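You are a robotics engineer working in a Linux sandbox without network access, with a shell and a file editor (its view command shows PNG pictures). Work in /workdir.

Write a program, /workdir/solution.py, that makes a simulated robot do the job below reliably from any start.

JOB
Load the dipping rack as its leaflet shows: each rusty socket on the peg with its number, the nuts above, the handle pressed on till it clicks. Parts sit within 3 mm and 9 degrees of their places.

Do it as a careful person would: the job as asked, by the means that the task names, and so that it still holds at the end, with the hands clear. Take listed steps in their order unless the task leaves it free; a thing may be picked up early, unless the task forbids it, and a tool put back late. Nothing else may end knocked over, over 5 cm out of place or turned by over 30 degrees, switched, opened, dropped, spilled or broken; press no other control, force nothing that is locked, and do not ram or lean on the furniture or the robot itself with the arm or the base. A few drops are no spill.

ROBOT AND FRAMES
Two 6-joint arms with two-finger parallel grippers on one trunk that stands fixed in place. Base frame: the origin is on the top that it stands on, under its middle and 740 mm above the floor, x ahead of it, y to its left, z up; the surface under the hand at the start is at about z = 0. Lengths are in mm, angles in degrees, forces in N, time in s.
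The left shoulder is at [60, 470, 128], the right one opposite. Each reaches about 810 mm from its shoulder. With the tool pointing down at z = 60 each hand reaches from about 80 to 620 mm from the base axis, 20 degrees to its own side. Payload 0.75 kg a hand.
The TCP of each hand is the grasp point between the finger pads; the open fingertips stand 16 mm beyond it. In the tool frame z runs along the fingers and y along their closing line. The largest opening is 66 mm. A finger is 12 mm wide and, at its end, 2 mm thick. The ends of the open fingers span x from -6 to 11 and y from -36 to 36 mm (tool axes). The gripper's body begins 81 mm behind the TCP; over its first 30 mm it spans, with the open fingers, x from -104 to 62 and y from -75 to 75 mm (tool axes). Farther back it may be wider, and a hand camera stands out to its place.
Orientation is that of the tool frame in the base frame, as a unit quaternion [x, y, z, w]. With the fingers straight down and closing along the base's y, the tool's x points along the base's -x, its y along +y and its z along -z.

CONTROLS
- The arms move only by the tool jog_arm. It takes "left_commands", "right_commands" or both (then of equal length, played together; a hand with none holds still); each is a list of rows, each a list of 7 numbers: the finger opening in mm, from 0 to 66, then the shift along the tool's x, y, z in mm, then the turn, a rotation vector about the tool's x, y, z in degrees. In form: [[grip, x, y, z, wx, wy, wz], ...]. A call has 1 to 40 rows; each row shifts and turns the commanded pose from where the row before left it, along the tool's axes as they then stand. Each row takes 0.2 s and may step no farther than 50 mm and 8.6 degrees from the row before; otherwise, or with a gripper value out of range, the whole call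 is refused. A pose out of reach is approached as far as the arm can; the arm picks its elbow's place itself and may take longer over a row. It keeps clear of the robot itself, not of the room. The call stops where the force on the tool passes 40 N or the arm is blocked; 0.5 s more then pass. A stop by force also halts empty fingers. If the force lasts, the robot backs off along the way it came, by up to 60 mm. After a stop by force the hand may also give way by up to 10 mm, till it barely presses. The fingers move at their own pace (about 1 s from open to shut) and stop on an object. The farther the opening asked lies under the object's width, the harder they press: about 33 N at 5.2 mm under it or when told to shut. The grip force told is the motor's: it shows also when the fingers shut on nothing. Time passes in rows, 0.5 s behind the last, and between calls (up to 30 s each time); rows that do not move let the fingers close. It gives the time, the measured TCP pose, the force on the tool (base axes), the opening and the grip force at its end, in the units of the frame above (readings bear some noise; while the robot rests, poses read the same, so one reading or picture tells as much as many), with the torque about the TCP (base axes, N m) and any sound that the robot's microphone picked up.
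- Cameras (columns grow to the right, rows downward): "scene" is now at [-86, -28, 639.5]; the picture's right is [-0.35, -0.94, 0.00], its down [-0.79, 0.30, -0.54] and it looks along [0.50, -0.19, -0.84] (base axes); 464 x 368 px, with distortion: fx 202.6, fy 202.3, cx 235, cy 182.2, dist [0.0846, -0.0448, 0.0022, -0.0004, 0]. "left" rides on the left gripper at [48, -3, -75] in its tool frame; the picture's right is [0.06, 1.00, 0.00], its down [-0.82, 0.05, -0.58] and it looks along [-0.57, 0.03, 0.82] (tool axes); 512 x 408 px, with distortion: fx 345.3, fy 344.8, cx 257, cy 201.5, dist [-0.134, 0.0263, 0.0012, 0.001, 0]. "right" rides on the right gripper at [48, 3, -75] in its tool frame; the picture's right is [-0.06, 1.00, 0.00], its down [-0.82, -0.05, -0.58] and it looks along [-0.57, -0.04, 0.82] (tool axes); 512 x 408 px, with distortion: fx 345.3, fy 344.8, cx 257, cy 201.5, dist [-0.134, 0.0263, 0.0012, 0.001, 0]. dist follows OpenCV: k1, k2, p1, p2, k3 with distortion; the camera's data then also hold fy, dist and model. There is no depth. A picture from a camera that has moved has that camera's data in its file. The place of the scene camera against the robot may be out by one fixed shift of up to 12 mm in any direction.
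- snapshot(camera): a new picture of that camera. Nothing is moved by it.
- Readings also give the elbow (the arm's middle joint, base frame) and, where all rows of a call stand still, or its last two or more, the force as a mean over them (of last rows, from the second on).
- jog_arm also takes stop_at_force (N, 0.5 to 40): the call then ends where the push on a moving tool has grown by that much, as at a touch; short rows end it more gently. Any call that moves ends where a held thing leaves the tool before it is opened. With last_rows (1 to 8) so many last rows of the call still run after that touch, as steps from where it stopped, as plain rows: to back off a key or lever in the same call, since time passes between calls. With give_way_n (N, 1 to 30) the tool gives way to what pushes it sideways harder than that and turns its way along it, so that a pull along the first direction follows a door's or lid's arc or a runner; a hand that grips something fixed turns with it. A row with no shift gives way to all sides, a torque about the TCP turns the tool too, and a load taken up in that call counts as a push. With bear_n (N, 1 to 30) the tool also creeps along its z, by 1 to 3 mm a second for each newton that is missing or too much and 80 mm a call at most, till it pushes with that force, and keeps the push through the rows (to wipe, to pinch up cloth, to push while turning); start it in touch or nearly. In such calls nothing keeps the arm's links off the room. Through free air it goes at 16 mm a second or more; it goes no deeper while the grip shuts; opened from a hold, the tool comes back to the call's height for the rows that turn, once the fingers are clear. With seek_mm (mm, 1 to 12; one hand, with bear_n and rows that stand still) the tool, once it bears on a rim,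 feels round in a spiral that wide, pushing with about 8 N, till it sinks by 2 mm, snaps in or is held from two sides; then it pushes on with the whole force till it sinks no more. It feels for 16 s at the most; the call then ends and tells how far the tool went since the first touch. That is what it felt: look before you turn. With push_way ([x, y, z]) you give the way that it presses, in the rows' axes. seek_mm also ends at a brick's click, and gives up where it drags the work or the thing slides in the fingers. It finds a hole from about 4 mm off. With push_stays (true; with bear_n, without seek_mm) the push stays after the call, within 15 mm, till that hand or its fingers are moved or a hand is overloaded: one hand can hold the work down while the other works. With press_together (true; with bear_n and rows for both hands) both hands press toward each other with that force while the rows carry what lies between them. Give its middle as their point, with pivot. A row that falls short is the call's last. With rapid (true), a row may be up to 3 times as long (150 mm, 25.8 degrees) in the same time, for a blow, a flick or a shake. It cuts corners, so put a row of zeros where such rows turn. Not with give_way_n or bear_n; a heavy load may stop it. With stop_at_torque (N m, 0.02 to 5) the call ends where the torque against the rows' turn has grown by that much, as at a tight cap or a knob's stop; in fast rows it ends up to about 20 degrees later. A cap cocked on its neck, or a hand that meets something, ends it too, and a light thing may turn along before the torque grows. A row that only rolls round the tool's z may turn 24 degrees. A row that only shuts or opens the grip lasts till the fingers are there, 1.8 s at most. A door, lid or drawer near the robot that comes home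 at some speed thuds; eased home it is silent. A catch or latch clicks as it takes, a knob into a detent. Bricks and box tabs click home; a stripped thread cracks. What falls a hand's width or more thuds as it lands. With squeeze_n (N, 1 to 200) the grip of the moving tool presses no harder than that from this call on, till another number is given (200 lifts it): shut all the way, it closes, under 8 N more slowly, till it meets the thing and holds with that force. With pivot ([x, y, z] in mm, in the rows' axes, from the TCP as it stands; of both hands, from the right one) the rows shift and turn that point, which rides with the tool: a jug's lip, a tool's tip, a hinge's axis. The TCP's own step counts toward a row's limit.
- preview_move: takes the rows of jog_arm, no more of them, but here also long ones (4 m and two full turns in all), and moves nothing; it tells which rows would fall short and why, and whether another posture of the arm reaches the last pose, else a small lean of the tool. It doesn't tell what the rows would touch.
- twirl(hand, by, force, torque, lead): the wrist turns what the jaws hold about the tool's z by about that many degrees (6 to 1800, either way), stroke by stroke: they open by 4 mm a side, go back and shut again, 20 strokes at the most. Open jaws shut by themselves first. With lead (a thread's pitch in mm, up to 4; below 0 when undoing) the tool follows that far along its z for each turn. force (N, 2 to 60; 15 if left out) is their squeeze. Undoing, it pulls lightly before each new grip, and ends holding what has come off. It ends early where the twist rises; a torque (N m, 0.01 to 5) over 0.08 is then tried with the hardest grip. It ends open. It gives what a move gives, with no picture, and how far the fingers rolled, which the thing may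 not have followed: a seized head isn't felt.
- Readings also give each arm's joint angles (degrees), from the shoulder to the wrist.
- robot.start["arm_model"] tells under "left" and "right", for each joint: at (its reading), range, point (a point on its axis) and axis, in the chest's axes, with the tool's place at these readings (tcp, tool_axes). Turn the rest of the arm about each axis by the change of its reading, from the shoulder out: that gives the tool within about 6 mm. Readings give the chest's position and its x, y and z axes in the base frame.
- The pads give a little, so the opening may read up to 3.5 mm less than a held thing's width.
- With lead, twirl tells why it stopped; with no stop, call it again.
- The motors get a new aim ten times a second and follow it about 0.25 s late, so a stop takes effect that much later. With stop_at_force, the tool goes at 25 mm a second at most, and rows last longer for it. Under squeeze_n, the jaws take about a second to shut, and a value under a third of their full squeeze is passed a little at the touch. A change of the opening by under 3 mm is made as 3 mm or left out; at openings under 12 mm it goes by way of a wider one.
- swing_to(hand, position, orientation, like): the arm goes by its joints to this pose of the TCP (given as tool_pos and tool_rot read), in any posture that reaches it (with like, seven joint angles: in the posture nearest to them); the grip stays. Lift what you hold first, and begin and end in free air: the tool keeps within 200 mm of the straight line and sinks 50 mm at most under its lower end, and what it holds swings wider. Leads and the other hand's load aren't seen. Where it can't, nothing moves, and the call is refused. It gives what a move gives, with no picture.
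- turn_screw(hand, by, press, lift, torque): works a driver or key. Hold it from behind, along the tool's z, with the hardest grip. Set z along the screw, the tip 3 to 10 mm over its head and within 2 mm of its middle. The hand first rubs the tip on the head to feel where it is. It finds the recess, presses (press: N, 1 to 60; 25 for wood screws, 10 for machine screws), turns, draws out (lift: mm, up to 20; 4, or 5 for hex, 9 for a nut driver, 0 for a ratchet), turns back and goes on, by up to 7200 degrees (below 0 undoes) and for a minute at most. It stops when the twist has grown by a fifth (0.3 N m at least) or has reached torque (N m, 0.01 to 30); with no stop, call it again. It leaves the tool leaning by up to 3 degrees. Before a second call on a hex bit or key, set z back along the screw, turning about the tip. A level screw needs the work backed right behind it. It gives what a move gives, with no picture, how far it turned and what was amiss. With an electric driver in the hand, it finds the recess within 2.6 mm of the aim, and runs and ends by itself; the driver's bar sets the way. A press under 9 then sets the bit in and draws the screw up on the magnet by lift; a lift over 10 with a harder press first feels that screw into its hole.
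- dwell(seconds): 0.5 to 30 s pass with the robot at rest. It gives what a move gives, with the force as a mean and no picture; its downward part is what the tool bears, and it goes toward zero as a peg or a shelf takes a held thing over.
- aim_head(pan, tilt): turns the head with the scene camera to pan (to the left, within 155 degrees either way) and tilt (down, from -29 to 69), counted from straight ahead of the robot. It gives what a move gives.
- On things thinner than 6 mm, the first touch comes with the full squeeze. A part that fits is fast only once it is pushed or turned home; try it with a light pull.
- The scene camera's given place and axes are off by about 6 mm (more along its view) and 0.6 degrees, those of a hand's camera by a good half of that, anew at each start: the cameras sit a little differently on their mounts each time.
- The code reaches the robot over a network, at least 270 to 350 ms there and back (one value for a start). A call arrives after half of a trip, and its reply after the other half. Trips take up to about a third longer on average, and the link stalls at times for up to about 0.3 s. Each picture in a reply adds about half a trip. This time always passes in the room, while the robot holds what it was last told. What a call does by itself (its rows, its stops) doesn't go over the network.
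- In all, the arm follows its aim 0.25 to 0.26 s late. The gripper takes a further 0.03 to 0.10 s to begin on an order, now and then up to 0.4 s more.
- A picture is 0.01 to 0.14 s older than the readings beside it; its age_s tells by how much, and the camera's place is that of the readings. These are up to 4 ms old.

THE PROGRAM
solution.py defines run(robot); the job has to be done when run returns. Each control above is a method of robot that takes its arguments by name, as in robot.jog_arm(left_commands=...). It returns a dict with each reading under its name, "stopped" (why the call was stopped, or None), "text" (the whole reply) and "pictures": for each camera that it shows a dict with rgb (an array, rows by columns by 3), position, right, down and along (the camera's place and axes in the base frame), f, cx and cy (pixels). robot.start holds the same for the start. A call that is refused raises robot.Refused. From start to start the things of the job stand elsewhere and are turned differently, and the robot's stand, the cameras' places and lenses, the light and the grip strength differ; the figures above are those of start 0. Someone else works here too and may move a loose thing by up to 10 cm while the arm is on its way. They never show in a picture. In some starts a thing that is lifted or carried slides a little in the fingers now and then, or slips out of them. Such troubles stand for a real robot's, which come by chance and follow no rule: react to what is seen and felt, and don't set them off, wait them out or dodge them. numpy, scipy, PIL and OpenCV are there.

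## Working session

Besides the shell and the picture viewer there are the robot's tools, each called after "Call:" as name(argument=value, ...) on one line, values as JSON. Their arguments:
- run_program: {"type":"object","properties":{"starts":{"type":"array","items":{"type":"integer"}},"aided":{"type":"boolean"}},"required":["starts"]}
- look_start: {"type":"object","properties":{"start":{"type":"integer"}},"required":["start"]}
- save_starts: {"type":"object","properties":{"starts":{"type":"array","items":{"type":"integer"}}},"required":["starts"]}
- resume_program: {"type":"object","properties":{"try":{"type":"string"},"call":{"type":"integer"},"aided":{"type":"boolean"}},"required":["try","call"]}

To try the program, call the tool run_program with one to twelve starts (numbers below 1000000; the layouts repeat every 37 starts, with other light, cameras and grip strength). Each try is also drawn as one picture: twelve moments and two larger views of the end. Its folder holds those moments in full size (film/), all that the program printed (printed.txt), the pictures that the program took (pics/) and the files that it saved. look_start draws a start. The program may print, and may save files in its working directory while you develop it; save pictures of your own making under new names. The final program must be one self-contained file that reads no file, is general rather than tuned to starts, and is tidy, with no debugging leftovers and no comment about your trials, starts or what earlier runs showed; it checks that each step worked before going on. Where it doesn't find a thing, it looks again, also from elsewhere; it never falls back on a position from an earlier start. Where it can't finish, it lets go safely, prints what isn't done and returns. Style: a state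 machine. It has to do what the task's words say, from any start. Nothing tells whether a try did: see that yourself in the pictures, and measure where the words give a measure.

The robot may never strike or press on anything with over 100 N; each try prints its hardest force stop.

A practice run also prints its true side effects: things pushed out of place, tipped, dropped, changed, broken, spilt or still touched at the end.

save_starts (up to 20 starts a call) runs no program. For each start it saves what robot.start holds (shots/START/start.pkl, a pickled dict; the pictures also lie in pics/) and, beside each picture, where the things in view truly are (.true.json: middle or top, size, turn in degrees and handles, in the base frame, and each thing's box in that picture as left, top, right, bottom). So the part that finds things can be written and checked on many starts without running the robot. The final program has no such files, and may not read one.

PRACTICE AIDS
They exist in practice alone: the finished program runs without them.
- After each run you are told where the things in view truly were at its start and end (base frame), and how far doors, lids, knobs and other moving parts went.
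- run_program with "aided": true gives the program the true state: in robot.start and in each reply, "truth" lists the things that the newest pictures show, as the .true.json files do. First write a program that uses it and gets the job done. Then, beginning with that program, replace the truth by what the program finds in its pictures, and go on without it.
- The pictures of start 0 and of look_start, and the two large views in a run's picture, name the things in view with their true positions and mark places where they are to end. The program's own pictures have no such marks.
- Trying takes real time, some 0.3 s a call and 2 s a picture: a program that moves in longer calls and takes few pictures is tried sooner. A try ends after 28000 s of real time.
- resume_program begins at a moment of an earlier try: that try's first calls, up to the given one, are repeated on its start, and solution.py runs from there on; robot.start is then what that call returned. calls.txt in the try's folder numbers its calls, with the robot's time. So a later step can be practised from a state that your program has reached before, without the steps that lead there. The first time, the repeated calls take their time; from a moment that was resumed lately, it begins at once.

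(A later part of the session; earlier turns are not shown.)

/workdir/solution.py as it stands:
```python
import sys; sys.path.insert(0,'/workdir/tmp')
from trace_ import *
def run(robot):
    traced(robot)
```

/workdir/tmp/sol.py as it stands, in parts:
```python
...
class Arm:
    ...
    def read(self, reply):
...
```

```bash
cd /workdir; sed -n 1200,1620p tmp/sol.py
```

```text
        return np.array([pillar(points) for points in self.pieces(parts)])

    def obstacles(self, without=None):
        """A function that tells how far some points stay from each obstacle."""
        pillars, heaps = np.r_[self.pillars(self.others(without)), OWN_PILLARS], self.heaps

        def room(points):
            apart = norm(pillars[:, :2] - points[:, :2].mean(0)) - pillars[:, 2]
            near = pillars[apart < 220]
            apart[apart < 220] = np.maximum(norm(points[:, None, :2] - near[:, :2]) - near[:, 2],
                                            points[:, 2:] - near[:, 3]).min(0)
            cell = np.clip(np.round((points - CELLS[0, 0])[:, :2] / CELL).astype(int), 0, np.subtract(heaps.shape, 1))
            under = heaps[cell[:, 0], cell[:, 1]]
            above = np.where(under > 0, (points[:, 2] - under) / 2, np.inf)
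            return np.r_[apart, above.min(), points[:, 1].min() - self.wall]

        return room

    def free_spots(self, radius, without=None):
        """Places on the table with nothing within the radius."""
        free = cv2.distanceTransform(self.bare.astype(np.uint8), cv2.DIST_L2, 3) * CELL > radius
        free &= (CELLS[..., 1] > WORK_EDGES[0]) & (CELLS[..., 1] < WORK_EDGES[1] - radius)
        spots = CELLS[::2, ::2][free[::2, ::2]]
        pillars = self.pillars(self.others(without))
        return spots[(norm(spots[:, None, :2] - pillars[:, :2]) - pillars[:, 2]).min(1) > radius]


# ---------------------------------------------------------------- planning

LIFT = 50.0
PLAY = 16.0
SEAT_PLAY = 6.0
SWEET_RADIUS, STEADY_ELBOW = 420.0, 38.0


@dataclass
class Slot:
    """A part's place on the rack, with the heights above it where it meets its close fit and where it is free."""
    kind: Kind
    pose: tuple
    rim: float
    free: float


def leaflet(numbers):
    """The places in the leaflet's order, in the rack's frame."""
    def on_peg(angle, z):
        return polar(PEG_CIRCLE, angle, z), rz(angle)

    def on_post(kind, z, yaw=0):
        return Slot(kind, (UP * z, rz(yaw)), (POST_TOP if kind is HANDLE else POST_HEX) - z, POST_TOP - z)

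    peg_of = dict(zip(numbers, PEG_ANGLES))
    deck = TUBE.height
    return [on_post(TUBE, 0),
            *(Slot(kind, on_peg(peg_of[kind.number], 0), 10, 10) for kind in SOCKETS),
            on_post(DECK, deck),
            *(Slot(NUT, on_peg(angle, deck + DECK_TOP), 16, 16) for angle in PEG_ANGLES),
            on_post(COLLAR, deck + DECK.height),
            on_post(HANDLE, POST_HEX, peg_of[12])]


@dataclass
class Grasp:
    """An arm's grip: the part's pose in the tool's frame, its width there and the lean to put it down with."""
    arm: Arm
    hold: tuple
    width: float
    lean: float = 0.0

    def tool(self, pose):
        return compose(pose, invert(self.hold))

    def gap(self, play):
        return round(min(self.width + play, OPEN))

    def holds(self):
        return self.arm.gap > self.width - 7.5

    def allowed(self, pose):
        tool = self.tool(pose)
        return self.arm.allows([raised(backed_off(tool), LIFT), backed_off(tool), tool], self.gap(PLAY))

    def by_ends(self):
        return abs(self.hold[1][1, 2]) > 0.5


def facing(R):
    """The way the hand's camera faces."""
    return bearing(R[:, 1]) - 90


def tilt(R):
    return 180 - lean(R)


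def too_low(tool):
    return apply(tool, HAND_BODY)[:, 2].min() < 10


def backed_off(pose):
    """Where the hand waits, and looks, before it takes hold."""
    return pose[0] + LIFT * (UP - pose[1][:, 2] * [1, 1, 0]), pose[1]


class Planner:
    """Chooses grips and places for the table as it stands now."""

    def __init__(self, bench, part):
        self.bench, self.part, self.kind = bench, part, part.kind
        self.room = bench.obstacles(part)

    def cost(self, grasp, tool, above):
        """How awkward a tool pose is, with the poses above it that lead there; infinite where it can't be had."""
        margin = min(grasp.arm.margin(pose) for pose in (tool, *above))
        if margin < 0 or too_low(tool):
            return np.inf
        room = self.room(apply(tool, hand_points(grasp.gap(SEAT_PLAY))))
        if room.min() < 1:
            return np.inf
        tried = sum(norm(p - tool[0]) < 12 and norm(turn_vector(R.T @ tool[1])) < 20 for p, R in self.bench.tried)
        return (np.maximum(16 - room, 0) ** 2).sum() / 20 + max(18 - margin, 0) ** 2 / 25 + 10 * tried

    def open_above(self, tool):
        return self.room(apply(backed_off(tool), hand_points(OPEN))).min() > 3

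    def grips(self, pose):
        """Ways to close on the part: the point between the pads, the camera's yaw and the width."""
        kind, R = self.kind, pose[1]
        if kind is HANDLE and lean(R) > 45 and abs(R[2, 0]) < 0.4:
            width, height = HANDLE_BAR
            return [(apply(pose, UP * height), bearing(R[:, 0]) + yaw, width) for yaw in (90, 270)]
        point = apply(pose, UP * (kind.grip_height if lean(R) < 45 or kind is HANDLE else kind.height / 2))
        if abs(R[2, 2]) > 0.97:
            yaws = bearing(R[:, 0]) + np.arange(0, 360, 180 if kind is HANDLE else 15)
        else:
            yaws = bearing(R[:, 2]) + np.arange(0, 360, 90 if abs(R[2, 2]) < 0.35 and kind is not HANDLE else 180)
        if len(kind.pieces) > 1:
            return [(point, yaw, kind.width) for yaw in yaws]
        return [(point, yaw, np.ptp(kind.points @ R.T @ polar(1, yaw + 90))) for yaw in yaws]

    def grasps(self, arms, pose, pitches):
        """The grasps that the arms can make, as pairs of cost and grasp, the best first."""
        found = []
        floor = apply(pose, self.kind.points)[:, 2].min()
        for arm, (point, yaw, width), pitch in product(arms, self.grips(pose), pitches):
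            R = hand_turn(yaw, pitch)
            tool = (point - R @ PAD, R)
            tool = raised(tool, max(0, floor + 2 - apply(tool, hand_points(30))[:20, 2].min()))
            grasp = Grasp(arm, compose(invert(tool), pose), width)
            cost = self.cost(grasp, tool, [backed_off(tool)])
            cost += abs(pitch) / 4 + (wrap(yaw - bearing(pose[0] - arm.shoulder)) / 60) ** 2
            cost += 10 * (self.kind is NUT and width > NUT.width + 1)
            found.append((cost, grasp, tool))
        for cost, grasp, tool in sorted(found, key=lambda item: item[0])[:60]:
            if cost < np.inf and self.open_above(tool) and (pose is not self.part.pose or grasp.allowed(pose)):
                yield cost, grasp

    def seat(self, grasp, slot):
        """The best of the slot's equal poses for this grasp, in the rack's frame, after its cost."""
        rack, options = self.bench.rack, []
        for twist in range(0, 360, 180 if self.kind.number else self.kind.period or 20):
            seat = (slot.pose[0], slot.pose[1] @ rz(twist - (rack.twist if self.kind is HANDLE else 0)))
            tool = grasp.tool(compose(rack.pose, seat))
            inward = rack.pose[0] - (tool[0] if norm(seat[0][:2]) > 1 else grasp.arm.shoulder)
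            cost = self.cost(grasp, tool, [raised(tool, slot.free + 30)])
            options.append((cost + (wrap(facing(tool[1]) - bearing(inward)) / 35) ** 2, seat))
        return min(options, key=lambda option: option[0])

    def play(self, grasp, tool):
        """The widest opening beyond the part's width that leaves as much room outside the fingers as inside."""
        for play in range(round(PLAY), round(SEAT_PLAY), -2):
            fingers = apply(tool, hand_points(grasp.gap(play))[:-len(HAND_BODY)])
            if self.room(fingers[fingers[:, 2] > fingers[:, 2].min() + 3]).min() > play / 2:
                return play
        return SEAT_PLAY

    def direct(self, arm, pose, slot):
        """The best grasp with which the arm can take the part straight to its slot, if any."""
        best = (60, None)
        for cost, grasp in self.grasps([arm], pose, (0, 12, -12)) if lean(pose[1]) < 45 else []:
            if cost >= best[0]:
                break
            if grasp.width < self.kind.width + 1 and arm.joints(backed_off(grasp.tool(pose)))[2] > STEADY_ELBOW:
                best = min(best, (cost + self.seat(grasp, slot)[0], grasp), key=lambda item: item[0])
        return best[1]

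    def rests(self, grasp, near, goal):
        """Poses in which the held part can be put down with the grasp's lean, handy for the goal arm first."""
        axis = grasp.hold[1][:, 2]
        inner = np.degrees(np.arctan2(axis[0], -axis[2]))
        pitch = 0 if grasp.by_ends() else min((wrap(side * grasp.lean - inner) for side in (1, -1)), key=abs)
        pitch -= np.sign(pitch) * np.clip(abs(pitch) - 45, 0, 9)
        if abs(pitch) > 58 or too_low(grasp.tool(rested(self.kind, hand_turn(0, pitch) @ grasp.hold[1], near))):
            return
        spots = self.bench.free_spots(self.kind.radius + 28, self.part)
        reach = norm((spots - grasp.arm.shoulder)[:, :2])
        order = abs(norm((spots - goal.shoulder)[:, :2]) - SWEET_RADIUS) + norm((spots - near)[:, :2]) / 3
        order += 2 * np.maximum(reach - 540, 0)
        order += 2 * np.maximum(OWN_SPACE - norm(spots[:, None, :2] - OWN_AXES), 0).max(1)
        for place in spots[np.argsort(order)][:60]:
            options = []
            for yaw in range(0, 360, 15):
                pose = rested(self.kind, hand_turn(yaw, pitch) @ grasp.hold[1], place)
                tool = grasp.tool(pose)
                cost = self.cost(grasp, tool, (raised(tool, LIFT), backed_off(tool)))
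                options.append((cost + (wrap(yaw - bearing(place - grasp.arm.shoulder)) / 90) ** 2, pose))
            options.sort(key=lambda option: option[0])
            yield from (pose for cost, pose in options if cost < 20 and self.open_above(grasp.tool(pose)))

    def righting(self, arm, pose, goal):
        """A grasp that turns a part a quarter of the way round towards standing, if any."""
        for cost, grasp in self.grasps([arm], pose, (-40, 42)):
            grasp.lean = 0 if lean(pose[1]) < 135 else 90
            if cost < 30 and not grasp.by_ends() and any(self.rests(grasp, pose[0], goal)):
                return grasp
        return None

    def handy_rests(self, grasp, near, goal, slot):
        """Resting poses from which the goal arm can go on with the part."""
        for pose in islice(self.rests(grasp, near, goal), 60):
            if self.direct(goal, pose, slot) if grasp.lean < 45 else self.righting(goal, pose, goal):
                yield pose

    def relay(self, arms, pose, goal, slot):
        """A grasp that brings the part, standing or lying as it is, to where the goal arm can go on."""
        for _, grasp in islice(self.grasps(arms, pose, (0, 12, -12, 24, -24, 35, -35, 45, -45)), 20):
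            leans = (0, HANDLE_LEAN if self.kind is HANDLE else 90, 180)
            grasp.lean = min(leans, key=lambda angle: abs(angle - lean(pose[1])))
            if any(self.handy_rests(grasp, pose[0], goal, slot)):
                return grasp
        return None


def route(arm, goal, body, room):
    """Joint vectors that take the hand and its load up, over to the goal and down, as low as is safe."""
    def lifted(pose, height, forward):
        up = max(0, height - apply(pose, body)[:, 2].min())
        position = pose[0] + [np.clip(260 - pose[0][0], 0, forward), 0, up]
        outward = polar(10, bearing(position - arm.shoulder))
        poses = ((position + n * outward, pose[1]) for n in sorted(range(-25, 15), key=abs))
        return next((arm.joints(pose) for pose in poses if arm.margin(pose) >= 0), None)

    def clearance(a, b):
        swept = (apply(arm.tool(q), body) for q in [a, *arm.between(a, b, 15)])
        return min(min((room(points) + cramped).min(), points[:, 2].min()) for points in swept)

    start, best = arm.tool(), (-np.inf, None)
    cramped = np.maximum(6 - room(apply(start, body)), 0)
    for height, forward in product((55, 80, 110, 140, 180, 230), (0, 70, 160)):
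        corners = [arm.q, lifted(start, height, 0), lifted(start, height, forward),
                   lifted(goal, height, forward), lifted(goal, height, 0), arm.joints(goal)]
        if any(q is None for q in corners):
            continue
        legs = [clearance(a, b) for a, b in zip(corners, corners[1:])]
        clear = min(legs.pop(2), 4 * min(legs) + 12)
        best = max(best, (clear, corners), key=lambda item: item[0])
        if clear > 22:
            break
    if best[0] < 3:
        raise Trouble(f"the {arm.side} arm has no clear way")
    corners = best[1]
    return [q for a, b in zip(corners, corners[1:]) if abs(b - a).max() > 0.01 for q in (b, b)][:-1]


# ---------------------------------------------------------------- the job

CALIBRATION_LOOKS = {
    "right": [(50, -15, 0, 260), (0, 0, 8, 300), (-50, -15, -8, 240), (-95, -5, 0, 300), (20, -10, -10, 250),
              (80, 5, 10, 330), (130, -15, -8, 240), (200, -15, 0, 250), (100, -10, 0, 240)],
    "left": [(-65, 5, 0, 290), (-100, 10, 8, 300), (-130, 10, 10, 330), (-65, 20, -8, 380), (-30, 10, -10, 330),
             (-65, -5, 0, 330)]}
HEAD_AIMS = [(-20, 57), (-35, 50), (-5, 50), (-20, 65)]
NUDGES = np.concatenate([polar(radius, np.arange(0, 360, 30.0)) for radius in (0, 0.6, 1.2, 1.8, 2.4)])
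GRIP_PRESS, TOP_PRESS = 25.0, 35.0
DECK_TWIST, NUT_PLAY = 1.2, 0.8
MOST_MISSES, MOST_ALIGNMENTS, MOST_SETBACKS, MOST_STEPS = 9, 5, 14, 150


class Job:
    """The state machine: each state is a method that does one step, checks it and returns the next state."""

    def __init__(self, robot):
        self.robot = robot
        self.troubles = (Trouble, robot.Refused, ValueError, cv2.error)
        self.arms = self.right, self.left = Arm(robot, "right"), Arm(robot, "left")
        self.rack = self.bench = self.slots = None
        self.part = self.grasp = self.seat = self.purpose = None
        self.holding = self.felt = self.searched = False
        self.misses = []
        self.out = set(self.arms)
        self.steps = self.setbacks = self.alignments = 0

    def run(self):
        state = self.locate
        while state:
            self.steps += 1
            try:
                state = state()
            except self.troubles as trouble:
                self.count_setback(trouble)
                state = self.recover
            if state and (self.setbacks >= MOST_SETBACKS or self.steps >= MOST_STEPS):
                state = self.give_up

    def count_setback(self, reason):
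        print("Setback:", reason)
        self.setbacks += 1

    @property
    def slot(self):
        return self.slots[len(self.rack.load)]

    # ---- moves and looks that several states share

    def body(self, arm):
        """Points over the hand and what it holds, in the tool's frame."""
        points = hand_points(round(arm.gap))
        if self.holding and self.grasp.arm is arm:
            points = np.r_[points, apply(self.grasp.hold, self.part.kind.points[::3])]
        return points

    def move(self, arm, goal):
        arm.through(route(arm, goal, self.body(arm), self.bench.obstacles()), 45)

    def park(self, arm):
        if arm in self.out:
            self.move(arm, (np.array([350, 380 * arm.sign, 210]), hand_turn(-20 * arm.sign)))
            self.out.remove(arm)

    def travel(self, arm, goal):
        self.park(self.left if arm is self.right else self.right)
        self.out.add(arm)
        self.move(arm, goal)

    def look_at(self, target, arms, distance, pitch, yaw=None):
        """Has the first of the arms that can do so take a picture of a place; returns the arm and the view."""
        room = self.bench.obstacles()
        for arm in arms:
            wish = bearing(target - arm.shoulder) if yaw is None else yaw
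            ways = [(t, p) for t in range(-180, 180, 30) for p in (0, 10, -10, 20, -20, -30)]
            for twist, tip in sorted(ways, key=lambda way: abs(way[0]) + 4 * abs(way[1])):
                pose = arm.aimed(target, hand_turn(wish + twist, pitch + tip), distance)
                if arm.margin(pose) > 3 and room(apply(pose, self.body(arm))).min() > 20 and arm.allows([pose], OPEN):
                    self.travel(arm, pose)
                    return arm, arm.look()
        return None, None

    def by_reach(self, place):
        return sorted(self.arms, key=lambda arm: norm(place - arm.shoulder) > 600)

    def scan(self, places):
        """Looks down on one place after another; yields the arm and its view."""
        for place in places:
            nearer = min(self.arms, key=lambda arm: norm(place - arm.shoulder))
            arm, view = self.look_at(place, [nearer], 290, -28, 0)
            if view:
                self.bench.note(view, arm.tint)
                yield arm, view

    def rack_views(self):
        """Slanting views of the rack from one side after another; each has updated its pose."""
        for yaw in heading(self.rack.pose[1]) + np.array([30, 90, -30, 150]):
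            view = self.look_at(self.rack.pose[0] + UP * 25, [self.right], 320 if self.holding else 260, 20, yaw)[1]
            if view and self.holding:
                view.hide(Part(self.part.kind, compose(view.tool, self.grasp.hold)).pieces())
            if view and self.rack.follow(view):
                yield view

    def loose(self, kind):
        return [part for part in self.bench.parts if part.kind is kind]

    def missing(self, kind):
        return sum(slot.kind is kind for slot in self.slots[len(self.rack.load):]) - len(self.loose(kind))

    def trusted(self):
        """The loose parts of which no more have been seen than there are."""
        return [part for part in self.bench.parts if self.missing(part.kind) >= 0]

    def look_closely(self, part):
        """Measures a part from close by, a lying socket from one end; forgets it if no side shows it."""
        arms, axis = self.by_reach(part.pose[0]), part.pose[1][:, 2]
        yaw, twists = bearing(part.pose[0] - arms[0].shoulder) + 60 * wrap(self.setbacks, 3), (0, 60, -60)
        if part.kind.number and abs(axis[2]) < 0.5:
            yaw, twists = yaw + wrap(bearing(axis) - yaw, 180), (0, 30, -30)
        for twist in twists:
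            if part in self.bench.parts:
                arm, view = self.look_at(part.middle(), arms, 250 if part.kind is DECK else 200, 0, yaw + twist)
                part.distance = np.inf
                if view and part in self.bench.note(view, arm.tint):
                    return view
        self.bench.parts = self.bench.others(part)
        return None

    def stray_at(self, place, kind):
        """Looks at a place from four sides for a part that has fallen on or against something."""
        arm, views = self.by_reach(place)[0], []
        for yaw in bearing(place - arm.shoulder) + np.array([-135, -45, 45, 135]):
            view = self.look_at(place, [arm], 220, -10, yaw)[1]
            if view:
                views.append(view)
                if norm(place - self.rack.pose[0]) < BASE_RADIUS + 40:
                    self.rack.follow(view)
        known = self.trusted()
        views = [self.bench.masked(view, known) for view in views]
        fit = fit_stray(views, arm.tint, kind, place, self.bench.pillars(known)) if len(views) > 1 else None
        return Part(kind, fit.pose) if fit and fit.match > STRAY_MATCH else None

    def check_hold(self):
        """Measures how the part lies in the grip; returns the picture, with the hand and the part masked."""
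        arm, kind = self.grasp.arm, self.part.kind
        if not self.grasp.holds():
            raise Trouble(f"the {kind.name} is not in the grip")
        view = arm.look()
        fit = fit_held(view, kind, self.grasp.hold)
        if fit.match > HELD_MATCH:
            self.grasp.hold = turned_like(kind, fit.pose, self.grasp.hold)
        elif self.purpose == self.carry:
            raise Trouble(f"the {kind.name} does not show clearly in the grip")
        self.part.pose = compose(view.tool, self.grasp.hold)
        view.hide_fingers(arm.gap)
```

```bash
cd /workdir; sed -n 1620,1990p tmp/sol.py
```

```text
        view.hide_fingers(arm.gap)
        view.hide(self.part.pieces())
        return view

    def tool_over_seat(self, height):
        return self.grasp.tool(raised(compose(self.rack.pose, self.seat), height))

    def take(self):
        """Goes down from just above the part and closes the fingers on it."""
        part, grasp, arm = self.part, self.grasp, self.grasp.arm
        tool = grasp.tool(part.pose)
        back = backed_off(tool)[0] - tool[0]
        arm.fingers(grasp.gap(Planner(self.bench, part).play(grasp, tool)))
        arm.line((tool[0] + 0.6 * back, tool[1]))
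        if arm.creep((tool[0] + 0.12 * back, tool[1]), 10, back / norm(back)) and arm.creep(tool, 4, back / norm(back)):
            arm.centre(tool, 1.3)
        miss = arm.miss(tool)
        if norm(miss[:2]) > 4.5 or not -10 < miss[2] < min(part.kind.height / 3, 6.5):
            raise Trouble(f"the hand did not get down to the {part.kind.name}")
        arm.fingers(0)
        if not grasp.holds() or arm.gap > grasp.width + 2.5:
            raise Trouble(f"the fingers did not close on the {part.kind.name}")
        hold = compose(invert(arm.tool()), part.pose)
        grasp.hold = (hold[0] - [0, apply(hold, part.kind.middle)[1], 0], hold[1])

    def push_home(self, lowest, hardest):
        """Presses down harder and harder, till the handle clicks or the hand reaches a height or a force."""
        arm = self.right
        with suppress(Stopped):
            for _ in range(25):
                if not arm.clicked and norm(arm.force) < hardest and arm.tool()[0][2] > lowest:
                    arm.push(-2 * UP)
            arm.ease()

    def rise(self, arm):
        """Lifts the hand and its load, straight up if it may, till they are clear of the rack or of the table."""
        above = raised(arm.tool(), LIFT)
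        if above[0][2] < 2 * LIFT and arm.margin(above) < 0 or not arm.allows([above], arm.grip):
            arm.line(backed_off(arm.tool()))
        points = apply(arm.tool(), self.body(arm))
        over_rack = norm((arm.tool()[0] - self.rack.pose[0])[:2]) < BASE_RADIUS
        short = (BASE_TOP + POST_TOP + 12 if over_rack else LIFT) - points[:, 2].min()
        if short > 3:
            arm.line(raised(arm.tool(), short))

    def let_go(self, play, away):
        arm = self.grasp.arm
        arm.fingers(self.grasp.gap(play))
        self.holding = False
        arm.line(away)
        arm.fingers(OPEN)

    # ---- states

    def locate(self):
        """Finds the base in the scene picture."""
        picture = self.robot.start["pictures"]["scene"]
        for arm in self.arms:
            arm.bend_elbow()
        if self.setbacks:
            for arm in self.arms:
                self.park(arm)
            pan, tilt = HEAD_AIMS[self.setbacks % len(HEAD_AIMS)]
            self.robot.aim_head(pan=pan, tilt=tilt)
            picture = self.robot.snapshot(camera="scene")["pictures"]["scene"]
        self.rack = Rack(self.arms, find_base(picture))
        self.bench = Bench(self.rack)
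        return self.calibrate

    def calibrate(self):
        """Shows the base to each hand camera from many sides."""
        for arm in self.arms:
            arm.calibration = np.zeros(12)
        for arm in self.arms:
            tints = []
            for yaw, pitch, roll, distance in CALIBRATION_LOOKS[arm.side]:
                poses = (arm.aimed(self.rack.pose[0], hand_turn(yaw, pitch + more / 8, roll), distance + more)
                         for more in range(0, 100, 15))
                pose = next((pose for pose in poses if arm.margin(pose) > 0), None)
                if pose:
                    self.travel(arm, pose)
                    view = arm.look()
                    if self.rack.sight(arm, view):
                        view.pose = arm.camera(view.q, arm.calibration)
                        tints.append(table_tint(view, self.rack.pose[0]))
            if len(tints) < len(CALIBRATION_LOOKS[arm.side]) * 0.6:
                raise Trouble(f"the {arm.side} camera did not see the base often enough")
            arm.tint = np.median(tints, 0)
        if self.rack.calibrate() > 0.15:
            raise Trouble("the pictures of the base do not agree")
        self.slots = leaflet(self.rack.numbers())
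        return self.survey

    def survey(self):
        """Looks over the whole table."""
        list(self.scan(sweep(0)))
        return self.choose

    def choose(self):
        """Takes up the next place on the leaflet and picks a part for it."""
        if len(self.rack.load) == len(self.slots):
            return self.press
        parts = self.loose(self.slot.kind)
        if not parts or self.missing(self.slot.kind) > 0 and not self.searched:
            return self.search
        self.part = min(parts, key=lambda part: norm(part.middle() - self.rack.pose[0]))
        return self.inspect

    def search(self):
        """Looks for a missing part: round where it last was, on the rack and all over the table."""
        kind, bench = self.slot.kind, self.bench
        for part in [part for part in bench.parts if self.missing(part.kind) < 0]:
            self.look_closely(part)
        if self.missing(kind) <= 0:
            return self.choose
        places, visited = [self.rack.pose[0], *sweep(self.setbacks + 1)], []
        if self.part and self.part.kind is kind:
            last = self.part.middle() * [1, 1, 0]
            places = [last, *(last + polar(90, np.arange(45, 360, 90.0))), *places]
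        for arm, view in self.scan(places):
            if self.missing(kind) <= 0:
                return self.choose
            for place in bench.unexplained(view, arm.tint, kind, self.trusted()):
                if any(norm(place - other) < 30 for other in visited):
                    continue
                visited.append(place)
                stray = self.stray_at(place, kind)
                if stray:
                    self.part = stray
                    bench.parts = [part for part in bench.parts if norm(part.middle() - stray.middle()) > 12] + [stray]
                    return self.plan_shift
        self.searched = True
        raise Trouble(f"the {kind.name} is not to be seen")

    def inspect(self):
        """Makes sure of the part's kind and pose."""
        part, kind = self.part, self.part.kind
        view = self.look_closely(part)
        if not view or part.kind is not kind:
            raise Trouble(f"the {kind.name} is not where it was")
        if lean(part.pose[1]) < 45:
            part.pose = by_label(view, kind, part.pose)
        return self.plan

    def plan(self):
        """Chooses a grasp that takes the part straight to the rack, if there is one."""
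        self.grasp = Planner(self.bench, self.part).direct(self.right, self.part.pose, self.slot)
        self.purpose = self.carry
        return self.pick if self.grasp else self.plan_shift

    def plan_shift(self):
        """Chooses a grasp for standing the part up or for bringing it to a better place."""
        planner, pose = Planner(self.bench, self.part), self.part.pose
        self.grasp = planner.righting(self.right, pose, self.right) if lean(pose[1]) > 45 else None
        self.grasp = self.grasp or planner.relay(self.arms, pose, self.right, self.slot)
        self.purpose = self.set_down
        if not self.grasp:
            raise Trouble(f"the {self.part.kind.name} cannot be taken where it is")
        return self.pick

    def pick(self):
        """Looks once more from just above, takes the part and lifts it."""
        part, grasp, arm = self.part, self.grasp, self.grasp.arm
        self.bench.tried.append(grasp.tool(part.pose))
        self.travel(arm, backed_off(grasp.tool(part.pose)))
        if not self.bench.confirm(part, arm.look()):
            raise Trouble(f"the {part.kind.name} is not where it was")
        self.take()
        self.bench.parts.remove(part)
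        self.holding, self.felt, self.misses = True, False, []
        self.rise(arm)
        self.check_hold()
        return self.purpose

    def set_down(self):
        """Puts the held part on a free spot of the table from which the right arm can go on."""
        part, grasp, arm = self.part, self.grasp, self.grasp.arm
        planner, near = Planner(self.bench, part), arm.tool()[0]
        self.seat, self.purpose = None, self.set_down
        for grasp.lean in (grasp.lean, 0, 90, 180):
            poses = chain(planner.handy_rests(grasp, near, self.right, self.slot), planner.rests(grasp, near, arm))
            pose = next(filter(grasp.allowed, islice(poses, 80)), None)
            if pose:
                break
        else:
            raise Trouble(f"there is no room to put the {part.kind.name} down")
        self.bench.tried.append(grasp.tool(pose))
        self.travel(arm, raised(grasp.tool(pose), LIFT))
        self.check_hold()
        tool = grasp.tool(pose)
        arm.line(raised(tool, 18))
        if arm.creep(raised(tool, 4), 7):
            arm.creep(raised(tool, -2), 2.5)
        if arm.miss(tool)[2] > 4 + self.setbacks:
            raise Trouble(f"the {part.kind.name} did not get down to the table")
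        part.pose = rested(part.kind, pose[1], apply(pose, part.kind.middle))
        self.bench.parts.append(part)
        self.let_go(PLAY, backed_off(arm.tool()))
        return self.inspect

    def carry(self):
        """Brings the held part over its place, and measures it and the rack there."""
        arm, slot = self.right, self.slot
        for _ in range(4):
            cost, self.seat = Planner(self.bench, self.part).seat(self.grasp, slot)
            if cost == np.inf:
                raise Trouble(f"the {slot.kind.name} lies too far askew in the grip")
            goal = self.tool_over_seat(slot.free + 13)
            if norm(arm.miss(goal)[:2]) > 8 or norm(arm.miss(goal)[3:]) > 12:
                self.travel(arm, raised(goal, 14))
            arm.line(goal)
            if not self.rack.follow(self.check_hold()) and slot.kind is not DECK:
                return self.find_rack
            if norm(arm.miss(self.tool_over_seat(0))[:2]) < 5:
                return self.insert
        raise Trouble(f"the {slot.kind.name} does not come to rest over its place")

    def find_rack(self):
        """Looks for the rack from farther off."""
        self.count_setback("the rack is not where it was")
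        if next(self.rack_views(), None) is None:
            raise Trouble("the rack is not to be seen")
        return self.carry

    def insert(self):
        """Feels the part down on to its seat; where it is held up, lifts it for another try."""
        arm, slot = self.right, self.slot
        arm.clicked = False
        p, R = self.tool_over_seat(0)
        seat = (p + likeliest_nudge(self.misses), R)
        if arm.creep(raised(seat, slot.rim + 3), 5):
            arm.centre(raised(seat, slot.rim + 3), 0.6)
            all(arm.creep(raised(seat, height), step) for height, step in ((slot.rim - 5, 2.5), (4, 6), (-1.5, 2.5)))
        miss = arm.miss((p, R))[:3]
        if slot.kind is HANDLE and miss[2] < slot.rim - 7:
            self.push_home(p[2] - 2.5, GRIP_PRESS)
            return self.release
        if miss[2] < 2.5:
            return self.release
        self.misses.append(miss * [1, 1, 0])
        arm.line(raised(arm.tool(), slot.free + 13 - miss[2]))
        if len(self.misses) >= MOST_MISSES:
            raise Trouble(f"the {slot.kind.name} does not go on")
        return self.carry

    def release(self):
        """Lets go of the part on the rack and rises clear of it."""
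        self.felt, tool = True, self.right.tool()
        top = BASE_TOP + max(POST_TOP, self.seat[0][2] + self.part.kind.height)
        play = Planner(self.bench, self.part).play(self.grasp, tool)
        self.let_go(play, raised(tool, top + 12 + FINGERTIP - tool[0][2]))
        return self.verify

    def verify(self):
        """Checks in a picture, or else in some from other sides, that the part sits in its place."""
        rack, placed = self.rack, Part(self.slot.kind, self.seat)
        view = self.right.look()
        rack.load.append(placed)
        try:
            views = chain([view] if rack.follow(view) else [], self.rack_views())
            if not any(rack.shows_seated(view, placed, KNOWN_MATCH if self.felt else STRAY_MATCH) for view in views):
                self.seat = None
                raise Trouble(f"the {placed.kind.name} does not sit in its place")
        except Trouble:
            rack.load.pop()
            raise
        self.part, self.seat, self.searched, self.bench.tried = None, None, False, []
        self.steps = self.setbacks = 0
        return self.align if placed.kind is NUT and self.slot.kind is COLLAR else self.choose

    def align(self):
        """Turns the deck back by its last nut where its play on the post has let it wander."""
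        arm, rack = self.right, self.rack
        if not any(rack.gauge_twist(view) for view in self.rack_views()):
            return self.choose
        if abs(rack.twist) < DECK_TWIST or self.alignments >= MOST_ALIGNMENTS:
            return self.choose
        self.alignments += 1
        self.seat = rack.load.pop().pose
        self.part = Part(NUT, compose(rack.pose, self.seat))
        self.grasp = Planner(self.bench, self.part).direct(arm, self.part.pose, self.slot)
        if self.grasp:
            self.travel(arm, backed_off(self.tool_over_seat(0)))
            self.take()
            rack.pose = (rack.pose[0], rack.pose[1] @ rz(-rack.twist - np.sign(rack.twist) * NUT_PLAY))
            arm.line(self.tool_over_seat(0))
            arm.centre(self.tool_over_seat(0), 0.6)
        return self.release if self.grasp else self.verify

    def press(self):
        """Where the handle has not clicked in the grip, presses on its bar with shut fingers."""
        arm = self.right
        if arm.clicked:
            return self.finish
        top = compose(self.rack.pose, raised(self.rack.load[-1].pose, HANDLE.height))
        R = hand_turn(facing(arm.tool()[1]))
        tool = (top[0] - R @ [PAD[0], 0, FINGERTIP], R)
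        arm.line(raised(tool, 22))
        arm.fingers(0)
        arm.line(raised(tool, 10))
        arm.centre(raised(tool, 7), 0.8)
        arm.creep(tool, 3)
        self.push_home(tool[0][2] - 5, TOP_PRESS)
        arm.line(raised(tool, 22))
        arm.fingers(OPEN)
        if not arm.clicked:
            raise Trouble("the handle did not click")
        return self.finish

    def recover(self):
        """Gets the hands clear after a setback, and takes the job up again."""
        if self.slots is None:
            return self.locate
        for arm in self.arms:
            arm.forget_lag()
        if self.holding and self.grasp.holds():
            self.rise(self.grasp.arm)
            return self.set_down
        if self.holding:
            self.holding, self.part.pose = False, compose(self.grasp.arm.tool(), self.grasp.hold)
        for arm in self.out:
            if arm.grip < OPEN:
                arm.fingers(max(arm.grip, arm.gap + SEAT_PLAY))
            self.rise(arm)
            arm.fingers(OPEN)
        return self.verify if self.seat else self.choose

    def give_up(self):
        """Puts down what is held, draws the hands back and tells what is left."""
        with suppress(*self.troubles):
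            if self.holding and self.recover() == self.set_down:
                self.set_down()
        for arm in self.arms:
            with suppress(*self.troubles):
                self.park(arm)
        left = [slot.kind.name for slot in self.slots[len(self.rack.load):]] if self.slots else ["all parts"]
        print("Not done:", ", ".join(left) or "the handle's click")

    def finish(self):
        for arm in self.arms:
            self.park(arm)
        print("The rack is loaded.")


def likeliest_nudge(misses):
    """The offset from the measured place that is most likely to fit, given those that did not."""
    odds = np.exp(-0.5 * (norm(NUDGES) / 0.9) ** 2)
    for miss in misses:
        odds = odds * (1 - 0.85 * np.exp(-0.5 * (norm(NUDGES - miss) / 0.8) ** 2))
    return NUDGES[odds.argmax()]


def sweep(number):
    """Places to look at that cover the table in front of the robot; each number gives other ones."""
    shift = polar(45, 115.0 * number) if number else np.zeros(3)
    rows = np.arange(320.0, -560, -120)
    return [np.array([x, y, 0]) + shift for i, y in enumerate(rows) for x in (170, 420)[::(-1) ** i]]


def run(robot):
    Job(robot).run()
```

```bash
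cd /workdir; cp -r src tmp/src_037; cp tmp/sol.py solution.py; python -c "import ast;ast.parse(open('solution.py').read())"; grep -nE 'open\(|pickle|truth|import ' solution.py
```

```text
7:import re
8:from contextlib import suppress
9:from copy import copy
10:from dataclasses import dataclass
11:from functools import lru_cache
12:from itertools import chain, islice, product
14:import cv2
15:import numpy as np
16:from scipy.ndimage import uniform_filter
17:from scipy.optimize import linear_sum_assignment
18:from scipy.spatial.transform import Rotation
```

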